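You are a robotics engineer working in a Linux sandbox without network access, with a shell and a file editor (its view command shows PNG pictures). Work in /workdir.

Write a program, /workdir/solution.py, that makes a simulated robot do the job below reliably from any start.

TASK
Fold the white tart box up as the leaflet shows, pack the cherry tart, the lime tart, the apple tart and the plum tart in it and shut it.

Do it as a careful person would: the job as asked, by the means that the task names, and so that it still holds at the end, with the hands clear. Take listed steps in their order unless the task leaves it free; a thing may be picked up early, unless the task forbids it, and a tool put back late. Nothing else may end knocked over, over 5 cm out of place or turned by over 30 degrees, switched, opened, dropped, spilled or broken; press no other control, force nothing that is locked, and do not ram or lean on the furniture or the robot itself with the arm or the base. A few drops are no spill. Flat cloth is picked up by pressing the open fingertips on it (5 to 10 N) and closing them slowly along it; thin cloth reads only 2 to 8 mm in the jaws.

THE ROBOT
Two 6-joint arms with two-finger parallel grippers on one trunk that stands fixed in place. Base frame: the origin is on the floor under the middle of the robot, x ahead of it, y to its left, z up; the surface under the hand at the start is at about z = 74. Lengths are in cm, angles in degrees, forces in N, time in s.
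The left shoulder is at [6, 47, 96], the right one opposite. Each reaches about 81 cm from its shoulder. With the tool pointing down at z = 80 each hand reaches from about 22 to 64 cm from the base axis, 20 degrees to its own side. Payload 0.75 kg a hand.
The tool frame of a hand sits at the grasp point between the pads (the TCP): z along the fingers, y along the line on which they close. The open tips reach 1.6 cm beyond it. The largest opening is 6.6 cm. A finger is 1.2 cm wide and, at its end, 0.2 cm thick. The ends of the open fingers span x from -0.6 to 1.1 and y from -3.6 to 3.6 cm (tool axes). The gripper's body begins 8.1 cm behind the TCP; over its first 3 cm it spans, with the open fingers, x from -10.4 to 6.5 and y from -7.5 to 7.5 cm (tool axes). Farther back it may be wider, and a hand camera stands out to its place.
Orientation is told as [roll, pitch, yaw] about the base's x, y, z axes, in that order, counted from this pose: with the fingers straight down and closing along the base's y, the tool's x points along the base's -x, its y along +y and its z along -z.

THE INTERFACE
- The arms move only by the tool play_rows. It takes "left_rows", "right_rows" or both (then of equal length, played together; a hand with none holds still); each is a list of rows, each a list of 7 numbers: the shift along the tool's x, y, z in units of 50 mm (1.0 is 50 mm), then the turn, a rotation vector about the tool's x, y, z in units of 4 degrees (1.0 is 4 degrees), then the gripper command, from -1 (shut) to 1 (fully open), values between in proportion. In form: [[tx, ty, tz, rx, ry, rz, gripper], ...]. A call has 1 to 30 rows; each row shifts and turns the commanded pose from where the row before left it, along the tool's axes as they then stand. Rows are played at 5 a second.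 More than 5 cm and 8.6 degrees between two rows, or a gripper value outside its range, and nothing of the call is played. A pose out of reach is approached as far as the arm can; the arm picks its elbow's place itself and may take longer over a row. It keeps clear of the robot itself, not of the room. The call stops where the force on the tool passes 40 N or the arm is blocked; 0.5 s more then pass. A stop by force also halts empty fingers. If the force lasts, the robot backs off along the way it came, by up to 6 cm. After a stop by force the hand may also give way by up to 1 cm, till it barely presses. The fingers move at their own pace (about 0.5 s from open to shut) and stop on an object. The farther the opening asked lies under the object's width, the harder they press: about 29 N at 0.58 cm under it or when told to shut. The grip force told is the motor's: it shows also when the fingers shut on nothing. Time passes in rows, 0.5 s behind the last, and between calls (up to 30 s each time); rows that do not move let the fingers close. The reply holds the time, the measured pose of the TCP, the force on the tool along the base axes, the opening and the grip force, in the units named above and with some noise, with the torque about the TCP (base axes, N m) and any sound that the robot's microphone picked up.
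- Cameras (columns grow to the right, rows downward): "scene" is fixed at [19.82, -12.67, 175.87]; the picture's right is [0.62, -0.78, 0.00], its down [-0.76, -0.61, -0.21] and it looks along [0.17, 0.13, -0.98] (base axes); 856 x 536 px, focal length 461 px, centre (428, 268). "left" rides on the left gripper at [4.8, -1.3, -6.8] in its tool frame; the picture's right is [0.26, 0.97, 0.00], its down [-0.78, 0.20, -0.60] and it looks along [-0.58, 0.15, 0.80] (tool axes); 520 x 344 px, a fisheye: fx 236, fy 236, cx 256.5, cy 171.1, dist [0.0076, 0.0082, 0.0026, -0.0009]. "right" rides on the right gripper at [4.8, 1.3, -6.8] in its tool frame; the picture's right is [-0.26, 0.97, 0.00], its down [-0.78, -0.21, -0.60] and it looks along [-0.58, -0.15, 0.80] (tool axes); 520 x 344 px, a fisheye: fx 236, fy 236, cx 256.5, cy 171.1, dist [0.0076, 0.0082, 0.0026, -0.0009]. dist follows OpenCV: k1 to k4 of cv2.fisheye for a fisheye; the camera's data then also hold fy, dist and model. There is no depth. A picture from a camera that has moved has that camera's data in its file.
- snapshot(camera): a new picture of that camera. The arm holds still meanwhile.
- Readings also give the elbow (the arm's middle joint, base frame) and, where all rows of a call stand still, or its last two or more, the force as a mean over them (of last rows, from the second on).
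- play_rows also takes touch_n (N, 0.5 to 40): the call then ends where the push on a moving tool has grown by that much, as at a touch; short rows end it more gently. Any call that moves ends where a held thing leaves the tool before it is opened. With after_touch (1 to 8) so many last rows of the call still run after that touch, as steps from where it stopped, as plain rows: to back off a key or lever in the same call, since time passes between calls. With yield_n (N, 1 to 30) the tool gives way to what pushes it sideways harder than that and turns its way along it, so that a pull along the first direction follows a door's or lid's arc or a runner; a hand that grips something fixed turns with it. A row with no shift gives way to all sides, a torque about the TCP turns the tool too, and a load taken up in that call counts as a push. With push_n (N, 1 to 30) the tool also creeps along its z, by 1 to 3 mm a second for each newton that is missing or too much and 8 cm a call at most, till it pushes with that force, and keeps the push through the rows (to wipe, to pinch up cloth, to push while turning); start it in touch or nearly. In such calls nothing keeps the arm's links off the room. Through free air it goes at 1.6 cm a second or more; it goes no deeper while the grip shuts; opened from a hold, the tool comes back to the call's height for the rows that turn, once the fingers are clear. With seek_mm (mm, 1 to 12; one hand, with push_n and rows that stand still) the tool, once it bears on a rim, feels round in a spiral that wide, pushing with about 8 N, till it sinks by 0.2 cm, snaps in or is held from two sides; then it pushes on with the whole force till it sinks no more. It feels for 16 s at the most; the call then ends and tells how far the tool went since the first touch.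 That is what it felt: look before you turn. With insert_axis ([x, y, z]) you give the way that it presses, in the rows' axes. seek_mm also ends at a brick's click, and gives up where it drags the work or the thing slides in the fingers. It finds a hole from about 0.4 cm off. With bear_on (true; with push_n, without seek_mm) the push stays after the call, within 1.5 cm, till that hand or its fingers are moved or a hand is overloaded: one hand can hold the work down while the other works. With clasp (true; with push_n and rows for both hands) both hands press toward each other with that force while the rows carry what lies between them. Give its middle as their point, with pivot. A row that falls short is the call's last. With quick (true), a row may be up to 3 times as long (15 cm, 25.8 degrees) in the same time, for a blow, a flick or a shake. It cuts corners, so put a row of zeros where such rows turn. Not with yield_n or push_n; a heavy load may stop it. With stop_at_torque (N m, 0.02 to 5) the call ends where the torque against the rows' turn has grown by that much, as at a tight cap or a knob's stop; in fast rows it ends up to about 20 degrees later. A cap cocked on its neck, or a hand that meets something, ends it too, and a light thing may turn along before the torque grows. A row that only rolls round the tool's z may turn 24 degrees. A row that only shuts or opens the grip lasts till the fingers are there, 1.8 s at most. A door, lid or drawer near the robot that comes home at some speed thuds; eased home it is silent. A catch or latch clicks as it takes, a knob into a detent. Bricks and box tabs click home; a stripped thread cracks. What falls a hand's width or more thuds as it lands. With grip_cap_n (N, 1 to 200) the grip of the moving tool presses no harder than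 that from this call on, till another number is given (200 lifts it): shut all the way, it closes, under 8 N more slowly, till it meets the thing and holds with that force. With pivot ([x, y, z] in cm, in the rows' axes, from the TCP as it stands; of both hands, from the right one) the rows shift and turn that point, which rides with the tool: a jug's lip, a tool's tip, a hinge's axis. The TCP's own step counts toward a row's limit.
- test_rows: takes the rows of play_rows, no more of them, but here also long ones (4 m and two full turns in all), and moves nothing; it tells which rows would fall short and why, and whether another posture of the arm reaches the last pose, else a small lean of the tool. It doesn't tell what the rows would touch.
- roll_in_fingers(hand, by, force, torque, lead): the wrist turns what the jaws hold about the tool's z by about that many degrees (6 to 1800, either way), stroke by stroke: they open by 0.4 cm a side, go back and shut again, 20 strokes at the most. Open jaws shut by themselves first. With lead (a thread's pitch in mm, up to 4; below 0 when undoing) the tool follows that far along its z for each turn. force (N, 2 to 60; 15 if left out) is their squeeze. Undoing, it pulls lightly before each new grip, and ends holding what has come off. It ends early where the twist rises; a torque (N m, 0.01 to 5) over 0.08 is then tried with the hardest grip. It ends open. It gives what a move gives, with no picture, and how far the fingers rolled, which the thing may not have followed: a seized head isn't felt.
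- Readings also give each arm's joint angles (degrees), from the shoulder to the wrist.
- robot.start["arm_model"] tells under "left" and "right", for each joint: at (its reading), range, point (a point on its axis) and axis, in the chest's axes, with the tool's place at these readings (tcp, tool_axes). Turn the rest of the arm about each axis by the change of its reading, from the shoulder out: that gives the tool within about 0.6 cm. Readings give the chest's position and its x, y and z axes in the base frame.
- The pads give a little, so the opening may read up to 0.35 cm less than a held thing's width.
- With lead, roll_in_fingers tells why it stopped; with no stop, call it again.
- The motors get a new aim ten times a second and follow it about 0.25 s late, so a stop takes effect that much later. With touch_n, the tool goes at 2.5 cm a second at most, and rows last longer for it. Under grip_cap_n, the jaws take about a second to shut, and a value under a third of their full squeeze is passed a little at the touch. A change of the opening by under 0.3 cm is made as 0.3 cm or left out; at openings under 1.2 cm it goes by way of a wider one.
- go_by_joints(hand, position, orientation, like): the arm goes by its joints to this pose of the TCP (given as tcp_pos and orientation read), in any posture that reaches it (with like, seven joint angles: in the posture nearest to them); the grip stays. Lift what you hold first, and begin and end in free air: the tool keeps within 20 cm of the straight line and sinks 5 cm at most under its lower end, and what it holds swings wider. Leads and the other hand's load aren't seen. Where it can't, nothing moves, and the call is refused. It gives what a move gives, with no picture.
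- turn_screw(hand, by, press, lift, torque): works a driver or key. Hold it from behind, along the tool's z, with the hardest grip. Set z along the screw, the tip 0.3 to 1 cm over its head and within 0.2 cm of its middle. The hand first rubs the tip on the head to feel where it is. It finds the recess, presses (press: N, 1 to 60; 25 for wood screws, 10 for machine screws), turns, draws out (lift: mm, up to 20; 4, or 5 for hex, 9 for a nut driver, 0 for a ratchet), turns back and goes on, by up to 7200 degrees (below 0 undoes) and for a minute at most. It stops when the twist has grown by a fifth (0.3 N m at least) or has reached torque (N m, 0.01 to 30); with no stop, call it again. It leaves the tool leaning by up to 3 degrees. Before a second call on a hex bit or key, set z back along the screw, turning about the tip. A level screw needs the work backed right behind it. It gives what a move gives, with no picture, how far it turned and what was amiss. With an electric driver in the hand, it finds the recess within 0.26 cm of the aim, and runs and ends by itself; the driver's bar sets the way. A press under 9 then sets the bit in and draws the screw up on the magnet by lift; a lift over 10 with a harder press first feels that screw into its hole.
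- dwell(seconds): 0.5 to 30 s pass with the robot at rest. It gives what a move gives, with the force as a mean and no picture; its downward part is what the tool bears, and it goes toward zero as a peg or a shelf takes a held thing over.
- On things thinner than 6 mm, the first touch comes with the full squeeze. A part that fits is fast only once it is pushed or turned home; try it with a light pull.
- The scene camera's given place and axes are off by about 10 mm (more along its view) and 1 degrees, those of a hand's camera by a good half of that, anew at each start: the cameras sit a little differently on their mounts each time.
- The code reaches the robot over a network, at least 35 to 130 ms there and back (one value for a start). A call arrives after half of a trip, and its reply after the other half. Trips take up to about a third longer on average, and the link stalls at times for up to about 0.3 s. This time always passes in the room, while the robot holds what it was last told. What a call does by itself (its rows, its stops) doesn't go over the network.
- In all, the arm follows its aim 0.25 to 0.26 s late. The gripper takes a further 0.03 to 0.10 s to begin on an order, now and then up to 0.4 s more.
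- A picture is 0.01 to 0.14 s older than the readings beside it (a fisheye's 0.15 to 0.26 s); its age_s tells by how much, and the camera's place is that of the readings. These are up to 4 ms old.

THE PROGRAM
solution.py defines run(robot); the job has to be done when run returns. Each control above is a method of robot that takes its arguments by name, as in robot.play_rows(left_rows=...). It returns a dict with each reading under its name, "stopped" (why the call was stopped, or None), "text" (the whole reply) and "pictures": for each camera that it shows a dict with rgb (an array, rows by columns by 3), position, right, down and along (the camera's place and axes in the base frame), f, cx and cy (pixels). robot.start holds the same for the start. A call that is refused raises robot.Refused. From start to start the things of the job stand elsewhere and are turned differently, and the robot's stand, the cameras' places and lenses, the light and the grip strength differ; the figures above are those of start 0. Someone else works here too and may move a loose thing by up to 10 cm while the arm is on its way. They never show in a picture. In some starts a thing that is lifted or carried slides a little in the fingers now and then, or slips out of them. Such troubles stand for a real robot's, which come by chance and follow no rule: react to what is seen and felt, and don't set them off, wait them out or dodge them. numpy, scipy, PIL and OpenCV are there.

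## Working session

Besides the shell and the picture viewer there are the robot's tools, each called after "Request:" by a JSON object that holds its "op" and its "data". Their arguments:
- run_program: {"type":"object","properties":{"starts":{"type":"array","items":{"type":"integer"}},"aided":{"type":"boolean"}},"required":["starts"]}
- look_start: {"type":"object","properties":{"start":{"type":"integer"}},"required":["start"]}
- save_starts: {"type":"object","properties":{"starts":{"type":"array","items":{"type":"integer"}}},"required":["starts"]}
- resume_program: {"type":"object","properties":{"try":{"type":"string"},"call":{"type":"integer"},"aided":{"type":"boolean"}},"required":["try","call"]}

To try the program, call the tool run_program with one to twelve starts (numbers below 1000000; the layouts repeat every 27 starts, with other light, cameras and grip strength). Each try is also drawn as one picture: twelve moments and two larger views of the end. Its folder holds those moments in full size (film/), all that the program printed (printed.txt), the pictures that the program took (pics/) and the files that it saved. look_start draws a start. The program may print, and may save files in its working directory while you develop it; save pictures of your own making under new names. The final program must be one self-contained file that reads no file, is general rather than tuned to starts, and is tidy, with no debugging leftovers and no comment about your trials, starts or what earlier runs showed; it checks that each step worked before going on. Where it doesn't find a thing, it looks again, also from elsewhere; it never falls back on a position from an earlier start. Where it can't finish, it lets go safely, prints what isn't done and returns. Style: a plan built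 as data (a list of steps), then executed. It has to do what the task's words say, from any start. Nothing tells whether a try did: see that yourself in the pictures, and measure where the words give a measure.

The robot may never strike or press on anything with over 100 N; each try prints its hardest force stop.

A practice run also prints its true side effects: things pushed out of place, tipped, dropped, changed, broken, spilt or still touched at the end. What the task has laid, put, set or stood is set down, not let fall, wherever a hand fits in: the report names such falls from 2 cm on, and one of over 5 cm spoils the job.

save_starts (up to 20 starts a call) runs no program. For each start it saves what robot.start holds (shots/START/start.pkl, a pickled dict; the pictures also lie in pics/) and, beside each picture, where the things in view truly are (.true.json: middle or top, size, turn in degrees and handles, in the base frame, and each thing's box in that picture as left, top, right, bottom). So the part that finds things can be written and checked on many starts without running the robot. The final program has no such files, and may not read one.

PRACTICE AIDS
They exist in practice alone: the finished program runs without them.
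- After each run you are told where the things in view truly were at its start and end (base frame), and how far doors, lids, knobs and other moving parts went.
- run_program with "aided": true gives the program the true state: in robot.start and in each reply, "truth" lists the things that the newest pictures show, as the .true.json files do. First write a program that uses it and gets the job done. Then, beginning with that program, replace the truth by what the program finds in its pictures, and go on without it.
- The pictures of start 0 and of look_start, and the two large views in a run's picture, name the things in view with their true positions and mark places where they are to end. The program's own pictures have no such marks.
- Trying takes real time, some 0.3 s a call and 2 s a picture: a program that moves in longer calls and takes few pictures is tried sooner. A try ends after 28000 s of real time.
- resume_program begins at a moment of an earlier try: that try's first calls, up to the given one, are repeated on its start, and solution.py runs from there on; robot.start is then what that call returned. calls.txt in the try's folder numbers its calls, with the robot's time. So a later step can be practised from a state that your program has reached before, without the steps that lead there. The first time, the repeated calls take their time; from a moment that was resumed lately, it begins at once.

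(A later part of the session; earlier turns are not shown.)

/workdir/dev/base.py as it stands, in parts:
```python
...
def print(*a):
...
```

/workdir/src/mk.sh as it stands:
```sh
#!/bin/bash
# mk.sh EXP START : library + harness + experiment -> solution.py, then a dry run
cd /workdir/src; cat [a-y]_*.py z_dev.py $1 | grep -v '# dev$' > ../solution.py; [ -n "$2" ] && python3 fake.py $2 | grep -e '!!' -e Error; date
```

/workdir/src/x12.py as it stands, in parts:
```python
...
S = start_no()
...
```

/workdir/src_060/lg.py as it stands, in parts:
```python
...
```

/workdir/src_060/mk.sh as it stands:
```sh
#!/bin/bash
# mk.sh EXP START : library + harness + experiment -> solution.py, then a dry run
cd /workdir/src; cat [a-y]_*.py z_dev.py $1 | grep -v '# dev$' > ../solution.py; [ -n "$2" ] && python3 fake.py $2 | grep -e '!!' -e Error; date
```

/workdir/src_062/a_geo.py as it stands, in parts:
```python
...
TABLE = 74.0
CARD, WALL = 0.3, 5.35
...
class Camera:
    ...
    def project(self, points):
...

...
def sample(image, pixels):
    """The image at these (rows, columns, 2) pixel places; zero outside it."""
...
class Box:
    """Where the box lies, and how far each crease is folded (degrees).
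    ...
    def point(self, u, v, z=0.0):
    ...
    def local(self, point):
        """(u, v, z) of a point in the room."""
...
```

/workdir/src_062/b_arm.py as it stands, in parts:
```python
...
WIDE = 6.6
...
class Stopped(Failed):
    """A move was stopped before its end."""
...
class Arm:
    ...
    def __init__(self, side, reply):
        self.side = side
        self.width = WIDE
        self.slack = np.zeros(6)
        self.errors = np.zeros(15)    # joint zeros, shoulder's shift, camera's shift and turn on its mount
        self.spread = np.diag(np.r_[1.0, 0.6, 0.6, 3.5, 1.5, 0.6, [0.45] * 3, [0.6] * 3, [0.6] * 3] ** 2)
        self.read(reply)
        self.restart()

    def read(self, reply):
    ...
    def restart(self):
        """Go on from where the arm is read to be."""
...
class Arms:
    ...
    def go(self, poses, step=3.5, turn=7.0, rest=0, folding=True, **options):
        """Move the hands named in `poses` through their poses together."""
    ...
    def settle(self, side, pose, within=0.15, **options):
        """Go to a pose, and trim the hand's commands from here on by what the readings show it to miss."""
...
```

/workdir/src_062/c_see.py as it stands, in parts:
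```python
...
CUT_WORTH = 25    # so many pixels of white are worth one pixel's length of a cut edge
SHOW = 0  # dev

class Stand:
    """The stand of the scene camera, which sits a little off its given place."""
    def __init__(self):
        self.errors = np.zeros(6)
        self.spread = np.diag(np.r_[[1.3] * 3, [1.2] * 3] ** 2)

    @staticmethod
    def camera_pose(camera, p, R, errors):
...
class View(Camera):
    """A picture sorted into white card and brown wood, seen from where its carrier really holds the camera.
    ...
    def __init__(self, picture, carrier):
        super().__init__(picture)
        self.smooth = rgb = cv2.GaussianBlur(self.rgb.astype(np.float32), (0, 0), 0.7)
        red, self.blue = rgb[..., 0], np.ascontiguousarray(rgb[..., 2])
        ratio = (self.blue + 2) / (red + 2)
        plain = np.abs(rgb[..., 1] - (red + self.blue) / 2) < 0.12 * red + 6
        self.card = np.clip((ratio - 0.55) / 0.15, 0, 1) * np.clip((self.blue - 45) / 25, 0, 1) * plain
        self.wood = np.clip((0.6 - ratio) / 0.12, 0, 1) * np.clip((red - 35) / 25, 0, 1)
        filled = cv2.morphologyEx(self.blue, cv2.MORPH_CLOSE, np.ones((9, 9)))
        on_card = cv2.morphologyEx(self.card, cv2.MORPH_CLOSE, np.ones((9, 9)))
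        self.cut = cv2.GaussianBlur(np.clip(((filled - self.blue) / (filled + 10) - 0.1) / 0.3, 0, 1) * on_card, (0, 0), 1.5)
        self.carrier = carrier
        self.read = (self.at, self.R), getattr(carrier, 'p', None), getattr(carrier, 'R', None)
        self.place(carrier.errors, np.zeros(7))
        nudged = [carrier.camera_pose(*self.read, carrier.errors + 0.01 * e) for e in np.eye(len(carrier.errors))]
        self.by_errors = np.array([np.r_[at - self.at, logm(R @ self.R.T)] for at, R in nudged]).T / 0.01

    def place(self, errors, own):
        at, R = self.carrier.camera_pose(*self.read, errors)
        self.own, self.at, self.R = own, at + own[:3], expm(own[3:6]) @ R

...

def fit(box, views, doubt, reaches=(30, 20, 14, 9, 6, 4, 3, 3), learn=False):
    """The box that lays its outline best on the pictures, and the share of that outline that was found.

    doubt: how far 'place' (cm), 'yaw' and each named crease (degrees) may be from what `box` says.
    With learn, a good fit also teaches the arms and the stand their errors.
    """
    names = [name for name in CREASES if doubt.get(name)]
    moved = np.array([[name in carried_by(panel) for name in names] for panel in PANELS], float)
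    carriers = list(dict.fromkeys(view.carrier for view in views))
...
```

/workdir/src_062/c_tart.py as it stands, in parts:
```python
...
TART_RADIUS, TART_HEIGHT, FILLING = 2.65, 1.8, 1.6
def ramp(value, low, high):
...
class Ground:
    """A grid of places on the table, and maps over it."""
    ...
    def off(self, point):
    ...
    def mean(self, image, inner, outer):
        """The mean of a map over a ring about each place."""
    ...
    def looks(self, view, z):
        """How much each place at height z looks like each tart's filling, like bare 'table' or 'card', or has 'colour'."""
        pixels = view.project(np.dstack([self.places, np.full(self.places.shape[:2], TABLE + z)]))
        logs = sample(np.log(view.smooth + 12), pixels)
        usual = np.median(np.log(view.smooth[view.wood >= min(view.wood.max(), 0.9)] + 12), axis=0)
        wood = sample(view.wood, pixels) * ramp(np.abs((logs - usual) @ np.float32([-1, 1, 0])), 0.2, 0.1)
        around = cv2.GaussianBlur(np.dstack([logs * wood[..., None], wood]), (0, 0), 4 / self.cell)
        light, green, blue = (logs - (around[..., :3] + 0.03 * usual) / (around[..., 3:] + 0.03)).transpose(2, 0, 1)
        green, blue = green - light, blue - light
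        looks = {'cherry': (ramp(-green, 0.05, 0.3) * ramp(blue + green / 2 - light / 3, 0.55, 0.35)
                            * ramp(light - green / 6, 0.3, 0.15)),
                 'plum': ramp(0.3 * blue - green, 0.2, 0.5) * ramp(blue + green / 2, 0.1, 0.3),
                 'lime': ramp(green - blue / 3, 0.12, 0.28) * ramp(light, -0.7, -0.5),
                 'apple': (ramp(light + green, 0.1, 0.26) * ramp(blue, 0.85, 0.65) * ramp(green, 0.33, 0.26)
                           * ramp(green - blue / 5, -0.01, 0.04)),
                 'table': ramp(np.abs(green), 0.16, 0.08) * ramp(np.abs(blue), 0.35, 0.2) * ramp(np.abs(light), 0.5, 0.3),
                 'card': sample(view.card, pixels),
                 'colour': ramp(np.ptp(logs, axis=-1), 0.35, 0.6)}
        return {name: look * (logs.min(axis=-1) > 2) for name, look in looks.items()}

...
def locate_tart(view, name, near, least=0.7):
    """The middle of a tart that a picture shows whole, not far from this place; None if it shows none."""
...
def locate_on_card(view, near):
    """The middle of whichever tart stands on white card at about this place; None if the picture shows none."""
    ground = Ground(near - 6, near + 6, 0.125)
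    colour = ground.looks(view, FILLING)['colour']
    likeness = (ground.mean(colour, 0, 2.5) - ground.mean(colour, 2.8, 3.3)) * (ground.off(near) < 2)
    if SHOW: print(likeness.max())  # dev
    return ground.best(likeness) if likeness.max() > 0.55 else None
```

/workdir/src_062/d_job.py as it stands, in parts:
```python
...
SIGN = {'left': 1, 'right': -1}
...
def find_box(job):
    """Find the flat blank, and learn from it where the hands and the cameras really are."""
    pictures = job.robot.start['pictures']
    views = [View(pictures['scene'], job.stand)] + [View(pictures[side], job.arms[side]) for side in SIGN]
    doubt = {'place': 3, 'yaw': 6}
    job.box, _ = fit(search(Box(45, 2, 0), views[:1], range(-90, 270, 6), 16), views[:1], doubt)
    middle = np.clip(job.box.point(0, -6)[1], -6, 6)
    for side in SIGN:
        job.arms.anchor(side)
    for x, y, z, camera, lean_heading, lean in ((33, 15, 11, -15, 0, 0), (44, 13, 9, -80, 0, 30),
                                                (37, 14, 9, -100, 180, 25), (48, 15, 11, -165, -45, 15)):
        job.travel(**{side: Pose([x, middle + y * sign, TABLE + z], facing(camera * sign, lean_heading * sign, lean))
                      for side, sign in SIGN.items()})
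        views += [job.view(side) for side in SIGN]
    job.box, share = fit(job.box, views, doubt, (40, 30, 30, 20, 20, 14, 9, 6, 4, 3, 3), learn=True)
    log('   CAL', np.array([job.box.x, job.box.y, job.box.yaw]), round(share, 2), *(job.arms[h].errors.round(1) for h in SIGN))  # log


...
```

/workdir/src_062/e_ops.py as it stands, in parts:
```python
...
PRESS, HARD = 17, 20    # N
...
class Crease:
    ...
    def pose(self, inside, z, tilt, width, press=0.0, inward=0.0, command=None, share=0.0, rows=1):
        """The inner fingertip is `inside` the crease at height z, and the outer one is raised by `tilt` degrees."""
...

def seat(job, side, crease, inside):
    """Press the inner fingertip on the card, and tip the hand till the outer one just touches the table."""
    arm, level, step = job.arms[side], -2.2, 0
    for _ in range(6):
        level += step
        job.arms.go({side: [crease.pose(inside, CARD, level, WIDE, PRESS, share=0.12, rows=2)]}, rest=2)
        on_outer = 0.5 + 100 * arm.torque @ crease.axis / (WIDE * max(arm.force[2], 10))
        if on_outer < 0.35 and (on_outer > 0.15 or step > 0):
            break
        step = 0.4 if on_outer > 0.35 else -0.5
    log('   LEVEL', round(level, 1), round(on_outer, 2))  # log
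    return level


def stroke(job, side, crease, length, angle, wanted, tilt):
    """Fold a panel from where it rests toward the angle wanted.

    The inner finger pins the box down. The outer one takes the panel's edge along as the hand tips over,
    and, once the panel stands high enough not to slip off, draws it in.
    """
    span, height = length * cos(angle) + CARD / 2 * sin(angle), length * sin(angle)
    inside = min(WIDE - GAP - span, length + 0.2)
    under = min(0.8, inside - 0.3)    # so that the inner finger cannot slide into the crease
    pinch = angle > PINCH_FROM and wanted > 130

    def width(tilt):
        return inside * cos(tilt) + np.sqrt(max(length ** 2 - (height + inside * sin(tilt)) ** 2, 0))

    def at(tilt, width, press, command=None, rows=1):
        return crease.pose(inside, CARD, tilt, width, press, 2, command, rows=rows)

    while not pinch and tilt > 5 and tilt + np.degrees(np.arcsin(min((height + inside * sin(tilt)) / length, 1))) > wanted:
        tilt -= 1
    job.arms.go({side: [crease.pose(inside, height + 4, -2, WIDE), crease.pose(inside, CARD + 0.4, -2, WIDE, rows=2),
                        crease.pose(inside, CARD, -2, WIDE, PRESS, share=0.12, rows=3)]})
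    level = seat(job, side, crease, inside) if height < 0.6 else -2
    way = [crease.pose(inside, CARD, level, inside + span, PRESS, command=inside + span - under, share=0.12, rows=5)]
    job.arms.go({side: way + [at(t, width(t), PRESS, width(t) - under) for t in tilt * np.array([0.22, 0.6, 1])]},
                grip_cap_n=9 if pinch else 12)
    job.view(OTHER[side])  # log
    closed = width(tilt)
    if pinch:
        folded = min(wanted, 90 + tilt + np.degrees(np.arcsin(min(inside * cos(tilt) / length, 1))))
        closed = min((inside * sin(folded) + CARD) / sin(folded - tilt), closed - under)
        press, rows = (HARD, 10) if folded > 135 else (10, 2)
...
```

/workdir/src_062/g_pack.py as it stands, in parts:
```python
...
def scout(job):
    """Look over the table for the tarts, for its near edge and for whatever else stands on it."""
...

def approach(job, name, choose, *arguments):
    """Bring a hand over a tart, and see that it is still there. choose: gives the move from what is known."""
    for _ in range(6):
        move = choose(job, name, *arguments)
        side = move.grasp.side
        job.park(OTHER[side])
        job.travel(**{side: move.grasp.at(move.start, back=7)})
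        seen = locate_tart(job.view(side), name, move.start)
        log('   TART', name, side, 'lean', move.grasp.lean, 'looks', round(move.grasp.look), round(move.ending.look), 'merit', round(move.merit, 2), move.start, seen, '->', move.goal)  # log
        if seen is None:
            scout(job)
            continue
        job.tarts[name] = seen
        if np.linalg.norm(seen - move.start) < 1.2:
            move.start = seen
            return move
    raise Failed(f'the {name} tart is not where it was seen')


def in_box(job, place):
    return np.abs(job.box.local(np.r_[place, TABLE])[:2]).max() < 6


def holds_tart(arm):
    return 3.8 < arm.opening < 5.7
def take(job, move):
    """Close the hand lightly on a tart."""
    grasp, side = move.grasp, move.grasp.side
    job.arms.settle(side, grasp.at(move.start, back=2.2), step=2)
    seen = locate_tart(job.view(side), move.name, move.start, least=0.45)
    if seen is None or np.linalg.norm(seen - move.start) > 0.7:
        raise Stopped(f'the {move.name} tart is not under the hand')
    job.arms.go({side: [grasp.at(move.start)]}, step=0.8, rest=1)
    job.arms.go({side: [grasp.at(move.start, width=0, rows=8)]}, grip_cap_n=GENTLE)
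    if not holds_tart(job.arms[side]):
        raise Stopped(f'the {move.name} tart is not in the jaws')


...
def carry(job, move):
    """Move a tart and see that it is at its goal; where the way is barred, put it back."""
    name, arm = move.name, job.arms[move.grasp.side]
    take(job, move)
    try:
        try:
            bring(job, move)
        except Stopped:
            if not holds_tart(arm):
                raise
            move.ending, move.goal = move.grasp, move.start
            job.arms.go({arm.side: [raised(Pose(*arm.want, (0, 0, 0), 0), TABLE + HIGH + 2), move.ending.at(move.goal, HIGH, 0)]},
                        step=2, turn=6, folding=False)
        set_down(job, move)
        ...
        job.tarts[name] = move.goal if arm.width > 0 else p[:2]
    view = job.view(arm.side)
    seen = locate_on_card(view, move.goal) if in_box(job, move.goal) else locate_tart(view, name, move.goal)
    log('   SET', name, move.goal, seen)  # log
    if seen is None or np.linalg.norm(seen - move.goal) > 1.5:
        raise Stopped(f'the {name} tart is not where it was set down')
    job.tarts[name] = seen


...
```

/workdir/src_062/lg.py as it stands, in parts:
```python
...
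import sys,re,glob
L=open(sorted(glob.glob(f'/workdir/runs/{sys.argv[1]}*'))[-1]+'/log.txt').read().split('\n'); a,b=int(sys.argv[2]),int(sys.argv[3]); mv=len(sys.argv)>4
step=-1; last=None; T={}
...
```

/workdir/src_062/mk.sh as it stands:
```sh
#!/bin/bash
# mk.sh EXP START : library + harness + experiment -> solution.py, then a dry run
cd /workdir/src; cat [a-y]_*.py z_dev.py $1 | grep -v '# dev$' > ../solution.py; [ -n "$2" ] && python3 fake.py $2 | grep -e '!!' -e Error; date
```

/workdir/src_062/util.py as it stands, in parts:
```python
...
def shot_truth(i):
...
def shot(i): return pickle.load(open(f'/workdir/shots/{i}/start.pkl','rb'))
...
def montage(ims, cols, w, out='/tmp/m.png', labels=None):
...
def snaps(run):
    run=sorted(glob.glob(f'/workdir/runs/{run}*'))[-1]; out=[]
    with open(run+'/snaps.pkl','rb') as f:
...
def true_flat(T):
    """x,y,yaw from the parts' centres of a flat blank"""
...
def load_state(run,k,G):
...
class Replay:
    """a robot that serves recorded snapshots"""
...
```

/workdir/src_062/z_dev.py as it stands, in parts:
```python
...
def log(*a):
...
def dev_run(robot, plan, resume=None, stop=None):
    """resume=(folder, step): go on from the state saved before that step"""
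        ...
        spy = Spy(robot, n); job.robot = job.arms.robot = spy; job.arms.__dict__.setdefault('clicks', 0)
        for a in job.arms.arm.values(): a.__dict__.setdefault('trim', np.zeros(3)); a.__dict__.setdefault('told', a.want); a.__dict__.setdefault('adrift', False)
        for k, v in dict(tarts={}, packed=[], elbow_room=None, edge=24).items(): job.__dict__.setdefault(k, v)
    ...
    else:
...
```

Request:
{"op": "resume_program", "data": {"try": "062_start2", "call": 416, "aided": true}}

```text
start 2: the program ran to its end; ended at 787 s after 99 calls; force stops 0; side effects: none; picture: runs/063_start2/film.png
truly, at the start (base frame, cm): white tart box middle [48.3, 7.0, 74.1], turned 149.0 degrees; cherry tart middle [48.7, 32.5, 74.9], turned 16.0 degrees; white tart box inside top [48.2, 6.9, 74.3], turned 149.0 degrees; lime tart middle [35.6, -31.1, 74.9], turned 121.0 degrees; apple tart middle [61.1, 36.8, 74.9], turned 121.0 degrees; plum tart middle [62.8, -27.5, 74.9], turned -142.0 degrees; white tart box right side middle [39.1, 12.5, 74.1], turned to -0.0 degrees (shut 90.0, open 0.0); white tart box right front ear middle [44.6, 21.7, 74.1], turned to -0.0 degrees (shut 90.0, open 0.0); white tart box right back ear middle [33.6, 3.3, 74.1], turned to 0.0 degrees (shut 90.0, open 0.0); white tart box front wall middle [53.8, 16.2, 74.1], turned to -0.0 degrees (shut 90.0, open 0.0); white tart box wall top middle [55.3, 18.7, 74.1], turned to -0.0 degrees (shut 90.0, open 0.0); white tart box right lid wing middle [29.1, -6.3, 74.1], turned to 0.0 degrees (shut 90.0, open 0.0); white tart box inner wall middle [56.7, 21.1, 74.1], turned to -0.0 degrees (shut 90.0, open 0.0); white tart box lid middle [37.6, -11.0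, 74.1], turned to 0.0 degrees (shut 90.0, open 0.0); white tart box back wall middle [42.8, -2.2, 74.1], turned to -0.0 degrees (shut 90.0, open 0.0); white tart box lid flap middle [32.6, -19.3, 74.1], turned to 0.0 degrees (shut 90.0, open 0.0)
truly, at the end (base frame, cm): white tart box middle [39.7, 2.7, 74.1], turned 175.0 degrees; cherry tart middle [36.6, 5.6, 75.2], turned -62.0 degrees; white tart box inside top [39.7, 2.5, 74.3], turned 175.0 degrees; lime tart middle [35.9, -0.7, 75.2], turned -168.0 degrees; apple tart middle [43.3, 5.2, 75.2], turned 42.0 degrees; plum tart middle [42.5, -0.9, 75.2], turned -73.0 degrees; white tart box left lid wing middle [47.3, -19.4, 74.2], turned to 0.0 degrees (shut 90.0, open 0.0); white tart box left back ear middle [44.3, -5.5, 76.8], turned to 92.2 degrees (shut 90.0, open 0.0); white tart box lid middle [37.7, -18.2, 74.1], turned to -0.0 degrees (shut 90.0, open 0.0); white tart box back wall middle [38.6, -8.0, 74.1], turned to 0.0 degrees (shut 90.0, open 0.0); white tart box lid flap middle [36.8, -27.0, 75.8], turned to 51.8 degrees (shut 90.0, open 0.0); white tart box left side middle [47.8, 1.9, 76.7], turned to 88.6 degrees (shut 90.0, open 0.0); white tart box right back ear middle [33.6, -4.4, 76.8], turned to 93.6 degrees (shut 90.0, open 0.0); white tart box right lid wing middle [28.0, -17.6, 74.2], turned to 0.4 degrees (shut 90.0, open 0.0); basket handle middle [60.0, -41.8, 80.6], turned 0.0 degrees; white tart box right side middle [31.5, 3.5, 76.7], turned to 88.6 degrees (shut 90.0, open 0.0)
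truly, parts that move: white tart box right side turns from 90 (shut) to 0 (open) degrees: -0 at the start, -0 to 142.7 on the way, 88.6 at the end; white tart box right front ear turns from 90 (shut) to 0 (open) degrees: -0 at the start, -17.7 to 172 on the way, 89.9 at the end; white tart box right back ear turns from 90 (shut) to 0 (open) degrees: 0 at the start, -17.7 to 172 on the way, 93.6 at the end; white tart box front wall turns from 90 (shut) to 0 (open) degrees: -0 at the start, -0.2 to 90.6 on the way, 89.6 at the end; white tart box wall top turns from 90 (shut) to 0 (open) degrees: -0 at the start, -0 to 80.4 on the way, 78.7 at the end; white tart box right lid wing turns from 90 (shut) to 0 (open) degrees: 0 at the start, 0 to 0.4 on the way, 0.4 at the end; white tart box inner wall turns from 90 (shut) to 0 (open) degrees: -0 at the start, -0 to 123.4 on the way, 100.3 at the end; white tart box lid turns from 90 (shut) to 0 (open) degrees: 0 at the start, -0.3 to 0.1 on the way, -0 at the end
```

```bash
cd /workdir/runs; ls -d 063*; grep -e '   P ' -e '!!' 063_start2/log.txt; cat 063_start2/printed.txt | tail
```

```text
063_start2
   P hover in [-1.447, 0.857] out [5.153, 0.875] tilt 0.15 F -7 2 T 9 w 6.6 0.1
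   P land in [-1.817, 0.184] out [4.782, 0.221] tilt 0.33 F 2 21 T -85 w 6.6 0.0
   P 0 in [-1.815, 0.191] out [4.784, 0.138] tilt -0.47 F -6 22 T -75 w 6.6 0.0
   P -1 in [-1.806, 0.168] out [4.792, 0.033] tilt -1.17 F -6 21 T -61 w 6.6 0.1
   P -1.5 in [-1.807, 0.162] out [4.789, -0.054] tilt -1.88 F -5 20 T -67 w 6.6 0.1
   P -2 in [-1.786, 0.184] out [4.808, -0.079] tilt -2.28 F -4 19 T -72 w 6.6 0.0
   P -2.5 in [-1.783, 0.202] out [4.81, -0.095] tilt -2.58 F -9 20 T 26 w 6.6 0.1
   P -3 in [-1.696, 0.255] out [4.794, -0.094] tilt -3.08 F -10 21 T 72 w 6.5 0.0
   P -3.5 in [-1.692, 0.301] out [4.796, -0.094] tilt -3.48 F -10 21 T 70 w 6.5 0.1
   P -4 in [-1.674, 0.3] out [4.783, -0.104] tilt -3.58 F -7 21 T 67 w 6.47 0.1
   P -5 in [-1.664, 0.417] out [4.785, -0.099] tilt -4.58 F -10 22 T 67 w 6.47 0.1
   P -4 in [-1.707, 0.316] out [4.809, -0.104] tilt -3.69 F 2 15 T 43 w 6.53 0.0
   P -3.5 in [-1.714, 0.27] out [4.805, -0.093] tilt -3.19 F 2 15 T 40 w 6.53 0.0
   P -3 in [-1.724, 0.219] out [4.797, -0.099] tilt -2.79 F 2 15 T 39 w 6.53 0.1
   P -2.5 in [-1.753, 0.206] out [4.841, -0.067] tilt -2.38 F 6 15 T -60 w 6.6 0.0
   P -2 in [-1.747, 0.201] out [4.849, -0.027] tilt -1.98 F 5 15 T -59 w 6.6 0.0
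   P -1.5 in [-1.753, 0.206] out [4.845, 0.037] tilt -1.47 F 5 15 T -61 w 6.6 0.1
   P -1 in [-1.745, 0.191] out [4.823, 0.034] tilt -1.37 F 6 13 T -49 w 6.57 0.0
   P 0 in [-1.766, 0.195] out [4.834, 0.2] tilt 0.05 F 6 13 T -54 w 6.6 0.0
   P hover in [-1.763, 0.785] out [4.837, 0.804] tilt 0.16 F 1 2 T -5 w 6.6 0.2
   P BITE -2 in [-1.941, 0.208] out [4.653, -0.054] tilt -2.27 F -6 22 T -58 w 6.6 0.1
   P closed in [-1.899, 0.214] out [4.497, 0.014] tilt -1.79 F 4 12 T -37 w 6.4 9.6
   P lifted in [-2.03, 0.223] out [4.264, 0.981] tilt 6.86 F 9 12 T -58 w 6.34 9.6
   P hover in [-1.65, 0.891] out [4.95, 0.885] tilt -0.05 F -7 1 T 5 w 6.6 0.1
   P BITE -2.7 in [-1.706, 0.172] out [4.887, -0.113] tilt -2.48 F -4 18 T -5 w 6.6 0.0
   P closed in [-1.485, 0.183] out [4.52, -0.046] tilt -2.18 F 7 12 T -42 w 6.01 9.8
   P lifted in [-1.707, 0.227] out [4.193, 0.916] tilt 6.66 F 10 12 T -55 w 5.94 9.8
   P hover in [-1.743, 0.702] out [4.856, 0.706] tilt 0.03 F -6 1 T 7 w 6.6 0.0
   P BITE -3.4 in [-1.761, 0.306] out [4.725, -0.1] tilt -3.58 F -11 20 T 69 w 6.5 0.0
   P closed in [-0.938, 0.207] out [4.366, -0.033] tilt -2.59 F 9 11 T -33 w 5.31 1.4
   P lifted in [-1.15, 0.227] out [3.995, 0.83] tilt 6.68 F 10 11 T -32 w 5.18 0.0
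   P hover in [-1.574, 0.983] out [4.996, 0.989] tilt 0.05 F -5 2 T 5 w 6.57 0.1
   P BITE -4.1 in [-1.701, 0.353] out [4.753, -0.095] tilt -3.97 F -10 21 T 73 w 6.47 0.0
   P closed in [-0.702, 0.2] out [4.501, -0.071] tilt -2.99 F 10 11 T -19 w 5.21 0.0
   P lifted in [-1.166, 0.226] out [3.978, 0.837] tilt 6.77 F 10 11 T -32 w 5.18 0.1
   P hover in [-1.711, 0.646] out [4.859, 0.628] tilt -0.16 F 4 0 T -1 w 6.57 0.0
   P BITE -2 in [-1.857, 0.181] out [4.738, -0.07] tilt -2.18 F -4 20 T -58 w 6.6 0.6
   P closed in [-1.756, 0.186] out [3.587, -0.074] tilt -2.78 F 3 15 T -52 w 5.35 1.2
   P lifted in [-1.778, 0.216] out [3.443, 0.772] tilt 6.07 F 5 14 T -45 w 5.25 0.0
   P hover in [-1.58, 0.867] out [4.989, 0.859] tilt -0.06 F -3 1 T -5 w 6.57 0.0
   P BITE -2.7 in [-1.69, 0.196] out [4.873, -0.088] tilt -2.48 F -4 20 T -6 w 6.57 0.2
   P closed in [-1.437, 0.204] out [3.867, -0.053] tilt -2.78 F 4 15 T -54 w 5.31 0.3
   P lifted in [-1.483, 0.232] out [3.73, 0.851] tilt 6.77 F 6 14 T -36 w 5.25 0.0
   P hover in [-1.65, 0.822] out [4.949, 0.826] tilt 0.04 F -8 2 T 5 w 6.6 0.0
   P BITE -3.4 in [-1.607, 0.212] out [4.915, -0.093] tilt -2.67 F -7 19 T 61 w 6.53 0.1
   P closed in [-1.225, 0.193] out [4.078, -0.065] tilt -2.78 F 4 13 T -26 w 5.31 0.0
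   P lifted in [-1.329, 0.242] out [3.882, 0.88] tilt 6.98 F 9 12 T -35 w 5.25 0.0
   P hover in [-1.661, 0.772] out [4.868, 0.798] tilt 0.23 F -7 2 T 7 w 6.53 0.0
   P BITE -4.1 in [-1.65, 0.33] out [4.775, -0.095] tilt -3.78 F -8 22 T 73 w 6.44 0.0
   P closed in [-0.814, 0.185] out [4.628, -0.09] tilt -2.89 F 12 10 T 1 w 5.45 0.6
   P lifted in [-1.267, 0.224] out [4.044, 0.873] tilt 6.96 F 9 12 T -35 w 5.35 0.1
```

```bash
cd /workdir/src; python3 - <<'E'
import re
def sub(f,a,b):
    s=open(f).read(); assert s.count(a)==1,(f,a,s.count(a)); open(f,'w').write(s.replace(a,b))
s=open('e_ops.py').read()
i,j=s.index('def seat('),s.index('def stroke(')
s=s[:i]+'''def seat(job, side, crease, inside, height):
    """Press the inner fingertip on the card; round a flat panel, tip the hand till the outer one bears on the table."""
    arm = job.arms[side]
    for _ in range(3):
        job.arms.go({side: [crease.pose(inside, height + 3, -1, WIDE)]})
        job.arms.settle(side, crease.pose(inside, CARD + 0.5, -1, WIDE, rows=2), within=0.2)
        for level in (-1.2, *np.arange(-1.9, -4.1, -0.3)):
            job.arms.go({side: [crease.pose(inside, CARD, level, WIDE, PRESS, share=0.12, rows=3)]}, rest=1)
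            on_outer = 0.5 + 100 * arm.torque @ crease.axis / (WIDE * max(arm.force[2], 10))
            if on_outer > 0.3 or height > 0.6:
                break
        log('   LEVEL', round(level, 1), round(on_outer, 2))  # log
        if level < -1.2 or on_outer < 0.3:
            break
        crease.origin += 0.3 * crease.out    # the outer finger has come down on the panel
    return level - 0.3


'''+s[j:]
open('e_ops.py','w').write(s)
sub('e_ops.py','''    job.arms.go({side: [crease.pose(inside, height + 4, -2, WIDE), crease.pose(inside, CARD + 0.4, -2, WIDE, rows=2),
                        crease.pose(inside, CARD, -2, WIDE, PRESS, share=0.12, rows=3)]})
    level = seat(job, side, crease, inside) if height < 0.6 else -2
''','''    level = seat(job, side, crease, inside, height)
''')
sub('e_ops.py','under = min(0.8, inside - 0.3)','under = min(0.8 if height > 0.6 else 1.1, inside - 0.3)')
sub('c_see.py','''        self.spread = np.diag(np.r_[[1.3] * 3, [1.2] * 3] ** 2)
''','''        self.spread = np.diag(np.r_[[1.3] * 3, [1.2] * 3] ** 2)
        self.gains = np.ones(3, np.float32)
''')
sub('b_arm.py','''        self.read(reply)
        self.restart()
''','''        self.gains = np.ones(3, np.float32)    # of its camera's red, green and blue
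        self.read(reply)
        self.restart()
''')
s=open('c_see.py').read()
i,j,k=s.index('        self.smooth = rgb'),s.index('        self.carrier = carrier'),s.index('    def place(')
body=s[i:j].replace("self.smooth = rgb = cv2.GaussianBlur(self.rgb.astype(np.float32), (0, 0), 0.7)","self.smooth = rgb = cv2.GaussianBlur(np.minimum(self.rgb * self.carrier.gains, 255), (0, 0), 0.7)")
s=s[:i]+s[j:k].replace("        self.carrier = carrier\n","        self.carrier = carrier\n        self.sort()\n")+"    def sort(self):\n"+body+"\n"+s[k:]
s=s.replace('''def fit(box''','''def balance(box, views):
    """Take the colour cast out of each camera, by the white of the flat blank."""
    points = [box.point(u, v) for u in range(-4, 5) for v in range(-24, 11)]
    for carrier in {view.carrier for view in views}:
        own = [view for view in views if view.carrier is carrier]
        colours = np.vstack([sample(view.smooth, [view.project(points)])[0] for view in own])
        colours = colours[(colours.min(axis=1) > 70) & (colours.max(axis=1) < 248)]
        if len(colours) > 80:
            carrier.gains *= np.clip(WHITE / np.median(colours / colours[:, :1], axis=0), 0.8, 1.6)
        for view in own:
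            view.sort()


def fit(box''').replace("SHOW = 0","WHITE = np.array([1, 0.98, 0.9])\nSHOW = 0")
open('c_see.py','w').write(s)
sub('d_job.py','''    job.box, share = fit(job.box, views, doubt, (40''','''    balance(job.box, views)
    log('   GAINS', job.stand.gains, *(job.arms[h].gains for h in SIGN))  # log
    job.box, share = fit(job.box, views, doubt, (40''')
sub('z_dev.py',"a.__dict__.setdefault('adrift', False)","a.__dict__.setdefault('adrift', False); a.__dict__.setdefault('gains', np.ones(3, np.float32))\n        job.stand.__dict__.setdefault('gains', np.ones(3, np.float32))")
sub('g_pack.py','''    view = job.view(arm.side)
    seen = locate_on_card(view, move.goal) if in_box(job, move.goal) else locate_tart(view, name, move.goal)
    log('   SET', name, move.goal, seen)  # log
    if seen is None or np.linalg.norm(seen - move.goal) > 1.5:
        raise Stopped(f'the {name} tart is not where it was set down')
    job.tarts[name] = seen
''','''    seen = spot(job, arm.side, name, move.goal)
    log('   SET', name, move.goal, seen)  # log
    if seen is None:
        scout(job)
    else:
        job.tarts[name] = seen
    if np.linalg.norm(job.tarts[name] - move.goal) > 1.5:
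        raise Stopped(f'the {name} tart is not where it was set down')
''')
sub('g_pack.py',"seen = locate_tart(job.view(side), name, move.start)\n","seen = spot(job, side, name, move.start)\n")
sub('g_pack.py',"seen = locate_tart(job.view(side), move.name, move.start, least=0.45)","seen = spot(job, side, move.name, move.start, least=0.45)")
s=open('g_pack.py').read()
blk='''def in_box(job, place):
    return np.abs(job.box.local(np.r_[place, TABLE])[:2]).max() < 6


'''
s=s.replace(blk,'').replace('def approach(',blk+'''def spot(job, side, name, near, least=0.7):
    """Where this hand's camera shows a tart that should be at about this place; None if it shows none."""
    view = job.view(side)
    return locate_on_card(view, near) if in_box(job, near) else locate_tart(view, name, near, least)


def approach(''')
open('g_pack.py','w').write(s)
E
cat > t44.py <<'E'
# white balance on the recorded runs: fit shares with and without, and the on-card likeness
import sys,re
from util import *
import h_lid as L, c_tart
from h_lid import *
for i in range(27):
    st=shot(i); T=shot_truth(i); s=Stand(); v=View(st['pictures']['scene'],s); b=Box(*true_flat(T)); balance(b,[v]); print(s.gains,end=' ')
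print()
for run in sorted(glob.glob('/workdir/runs/06[02]*')):
    run=os.path.basename(run); S=snaps(run); log=open(f'/workdir/runs/{run}/log.txt').read()
    job=load_state(run,1,vars(L))
    for c in (job.stand,*job.arms.arm.values()): c.gains=np.ones(3,np.float32)
    Replay(job,S[:8]); views=[job.view(c) for n,c,r in S[:8]]
    out=[]
    for bal in (0,1):
        if bal: balance(job.box,views)
        res=[]
        for m in re.finditer(r'\[(\d+)\] (left|right) TRUTH.*\n   SET (\w+) \[(.*?)\]',log):
            goal=np.array(m[4].split(),float)
            if abs(goal[0]-40)>7 or abs(goal[1])>9: continue
            Replay(job,[x for x in S if x[0]==int(m[1])]); v=job.view(m[2])
            g=Ground(goal-6,goal+6,.125); col=g.looks(v,FILLING)['colour']; res.append(((g.mean(col,0,2.5)-g.mean(col,2.8,3.3))*(g.off(goal)<2)).max())
        out.append(np.array(res))
    print(run,*(job.arms[h].gains for h in SIGN),*out)
E
python3 t44.py
```

```text
[1.   1.07 1.1 ] [1.   1.07 1.17] [1.   1.05 1.04] [1.   1.02 1.07] [1.   0.94 0.9 ] [1.   0.99 0.95] [1.   0.95 0.93] [1.   0.92 0.83] [1.   1.01 1.02] [1.   1.   0.98] [1.   1.   0.98] [1.   1.05 1.07] [1.   1.01 1.06] [1.   1.03 1.06] [1.   1.03 1.08] [1.   0.97 0.91] [1.   1.02 1.02] [1.   1.01 1.03] [1.   1.02 1.06] [1.   1.02 1.04] [1.   1.03 1.04] [1.   0.96 0.94] [1.   1.01 1.01] [1.   1.04 1.08] [1.   0.99 0.98] [1.   0.99 0.97] [1.   1.   1.01] 
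060_start0 [1.   1.04 1.02] [1.   1.   0.99] [0.97 0.96 0.97 0.76] [0.97 0.96 0.97 0.75]
060_start11 [1.   1.01 1.04] [1.   1.01 1.03] [] []
060_start15 [1.   1.   0.96] [1.   1.02 0.99] [0.99 0.88 0.9  0.79] [0.99 0.9  0.93 0.79]
060_start16 [1. 1. 1.] [1.   1.04 1.07] [0.99 0.95 0.98 0.65] [0.99 0.94 0.98 0.63]
060_start21 [1.   1.01 1.02] [1. 1. 1.] [0.99 0.86 0.98 0.56] [0.99 0.86 0.98 0.56]
060_start24 [1.   1.   1.01] [1.   1.03 1.05] [0.99 0.93 0.98 0.85] [1.   0.94 0.98 0.86]
060_start5 [1.   1.   0.95] [1.   1.   0.96] [] []
060_start7 [1.   0.97 0.9 ] [1.   0.94 0.89] [1.   0.89 0.92 0.58] [1.   0.91 0.98 0.59]Traceback (most recent call last):
  File "/workdir/src/t44.py", line 21, in <module>
    Replay(job,[x for x in S if x[0]==int(m[1])]); v=job.view(m[2])
                                                     ~~~~~~~~^^^^^^
  File "/workdir/src/d_job.py", line 69, in view
    picture = self.robot.snapshot(camera=camera)['pictures'][camera]
              ~~~~~~~~~~~~~~~~~~~^^^^^^^^^^^^^^^
  File "/workdir/src/util.py", line 59, in snapshot
    n,c,r=s.S.pop(0); assert c==camera,(n,c,camera)
          ~~~~~~~^^^
IndexError: pop from empty list
```

```bash
cd /workdir/src; cat > t45.py <<'E'
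import sys,re
from util import *
import h_lid as L, c_tart
from h_lid import *
ims=[];lab=[]
for run in sorted(glob.glob('/workdir/runs/06[02]*')):
    run=os.path.basename(run); S=snaps(run); log=open(f'/workdir/runs/{run}/log.txt').read()
    job=load_state(run,1,vars(L))
    for c in (job.stand,*job.arms.arm.values()): c.gains=np.ones(3,np.float32)
    Replay(job,S[:8]); views=[job.view(c) for n,c,r in S[:8]]
    balance(job.box,views); res=[]
    for m in re.finditer(r'\[(\d+)\] t=\d+ (.) want.*\n(?:.*TRUTH.*\n)?   SET (\w+) \[(.*?)\]',log):
        goal=np.array(m[4].split(),float); side={'l':'left','r':'right'}[m[2]]
        if abs(goal[0]-40)>7 or abs(goal[1])>9: continue
        Replay(job,[x for x in S if x[0]==int(m[1])+1]); v=job.view(side)
        g=Ground(goal-6,goal+6,.125); col=g.looks(v,FILLING)['colour']; res.append(((g.mean(col,0,2.5)-g.mean(col,2.8,3.3))*(g.off(goal)<2)).max())
        if res[-1]<.7 or run.endswith('t14') and m[3]=='apple':
            px=v.project(np.dstack([g.places,np.full(g.places.shape[:2],75.6)]))
            ims+=[np.uint8(sample(v.smooth,px)),np.uint8(np.dstack([col*255]*3))]; lab+=[run[-2:]+m[3],round(res[-1],2)]
    print(run,np.array(res))
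montage(ims,6,170,labels=lab)
E
python3 t45.py
```

```text
060_start0 [0.97 0.96 0.97 0.75]
060_start11 []
060_start15 [0.99 0.9  0.93 0.79]
060_start16 [0.99 0.94 0.98 0.63]
060_start21 [0.99 0.86 0.98 0.56]
060_start24 [1.   0.94 0.98 0.86]
060_start5 []
060_start7 [1.   0.91 0.98 0.59]Traceback (most recent call last):
  File "/workdir/src/t45.py", line 15, in <module>
    Replay(job,[x for x in S if x[0]==int(m[1])+1]); v=job.view(side)
                                                       ~~~~~~~~^^^^^^
  File "/workdir/src/d_job.py", line 69, in view
    picture = self.robot.snapshot(camera=camera)['pictures'][camera]
              ~~~~~~~~~~~~~~~~~~~^^^^^^^^^^^^^^^
  File "/workdir/src/util.py", line 59, in snapshot
    n,c,r=s.S.pop(0); assert c==camera,(n,c,camera)
          ~~~~~~~^^^
IndexError: pop from empty list
```

View /tmp/m.png

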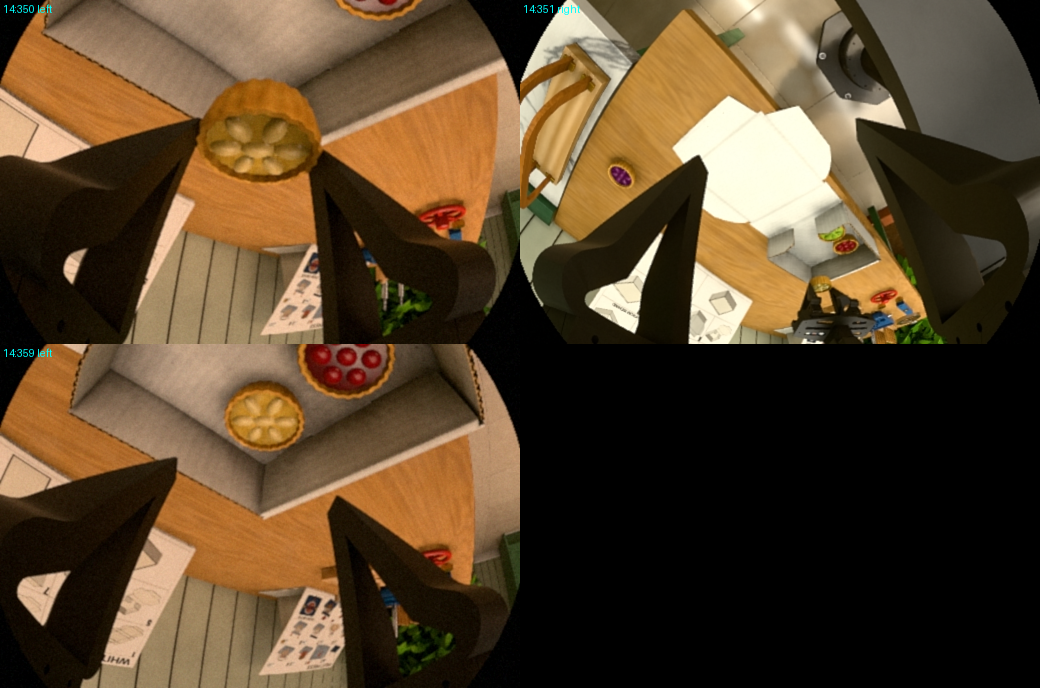

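```bash
cd /workdir/src; sed -i "s|sorted(glob.glob(f'/workdir/runs/{run}\*'))\[-1\]|sorted(glob.glob(f'/workdir/runs/{run}*'))[0]|" util.py; sed -i "s|{sys.argv\[1\]}\*'))\[-1\]|{sys.argv[1]}*'))[0]|" lg.py; grep -n "glob(" util.py lg.py sk.py st.py | cut -c1-150; python3 t45.py
```

```text
util.py:34:    run=sorted(glob.glob(f'/workdir/runs/{run}*'))[0]; out=[]
util.py:51:    u=_Un(open(sorted(glob.glob(f'/workdir/runs/{run}*'))[0]+f'/state{k}.pkl','rb')); u.G=G; return u.load()[1]
lg.py:3:L=open(sorted(glob.glob(f'/workdir/runs/{sys.argv[1]}*'))[0]+'/log.txt').read().split('\n'); a,b=int(sys.argv[2]),int(sys.argv[3]); mv=len(sys
sk.py:4:for d in sorted(glob.glob(f'/workdir/runs/{sys.argv[1]}*')):
st.py:3:for d in sorted(glob.glob(f'/workdir/runs/{sys.argv[1]}*')):
060_start0 [0.97 0.96 0.97 0.75]
060_start11 []
060_start15 [0.99 0.9  0.93 0.79]
060_start16 [0.99 0.94 0.98 0.63]
060_start21 [0.99 0.86 0.98 0.56]
060_start24 [1.   0.94 0.98 0.86]
060_start5 []
060_start7 [1.   0.91 0.98 0.59]
062_start1 [1.   0.86 0.98 0.76]
062_start12 [0.97 0.81 0.65 0.75]
062_start14 [0.98 0.89 0.72]
062_start17 [1.   0.95 0.81 0.74]
062_start2 [1.   0.97 0.98 0.8 ]
062_start4 [1.   0.9  0.94 0.65]
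062_start6 [0.97 0.86 0.84 0.77]
062_start8 [0.99 0.93 0.98 0.82]
(1020, 340)
```

View /tmp/m.png

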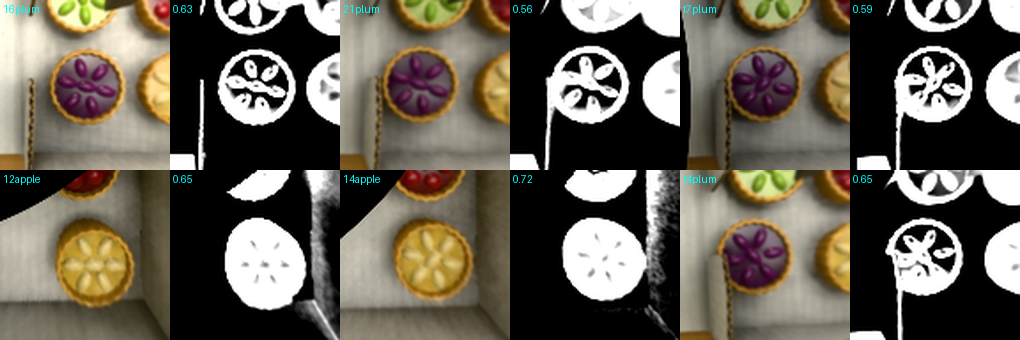

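```bash
cd /workdir/src; python3 - <<'E'
s=open('c_tart.py').read()
s=s.replace("'colour': ramp(np.ptp(logs, axis=-1), 0.35, 0.6)}","'colour': np.maximum(ramp(np.ptp(logs, axis=-1), 0.42, 0.65), ramp(logs @ [0.5, -1, 0.5], 0.07, 0.15))}")
s=s.replace("likeness.max() > 0.55","likeness.max() > 0.5")
open('c_tart.py','w').write(s)
E
python3 t45.py; cat > x11.py <<'E'
PLAN = [(find_box,), (scout,), (make_room,), (crease_panel, 'side-', 10, 147, 1, 6, 3.5), (crease_panel, 'inner', 10, 90, 1, 0, 3), (crease_panel, 'side+', 10, 147, 1, 6.3, 3.5),
        (crease_panel, 'flap', 10, 100, -1, 0, 2), (crease_panel, 'wing+', 10, 160, -1, -21, 2), (crease_panel, 'wing-', 10, 160, -1, -21, 2)]
def run(robot): dev_run(robot, PLAN)
E
./mk.sh x11.py 2
```

```text
060_start0 [0.99 0.95 0.93 0.88]
060_start11 []
060_start15 [1.   0.86 0.88 0.89]
060_start16 [1.   0.91 0.95 0.86]
060_start21 [1.   0.85 0.95 0.84]
060_start24 [1.   0.95 0.96 0.96]
060_start5 []
060_start7 [1.   0.89 0.94 0.81]
062_start1 [1.   0.85 0.97 0.87]
062_start12 [0.97 0.8  0.65 0.85]
062_start14 [0.99 0.87 0.74]
062_start17 [1.   0.93 0.82 0.86]
062_start2 [1.   0.96 0.96 0.87]
062_start4 [1.   0.89 0.89 0.83]
062_start6 [0.99 0.84 0.83 0.88]
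062_start8 [1.   0.91 0.98 0.92]
(1020, 170)
!! sim time 251.99999999999994
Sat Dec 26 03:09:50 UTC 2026
```

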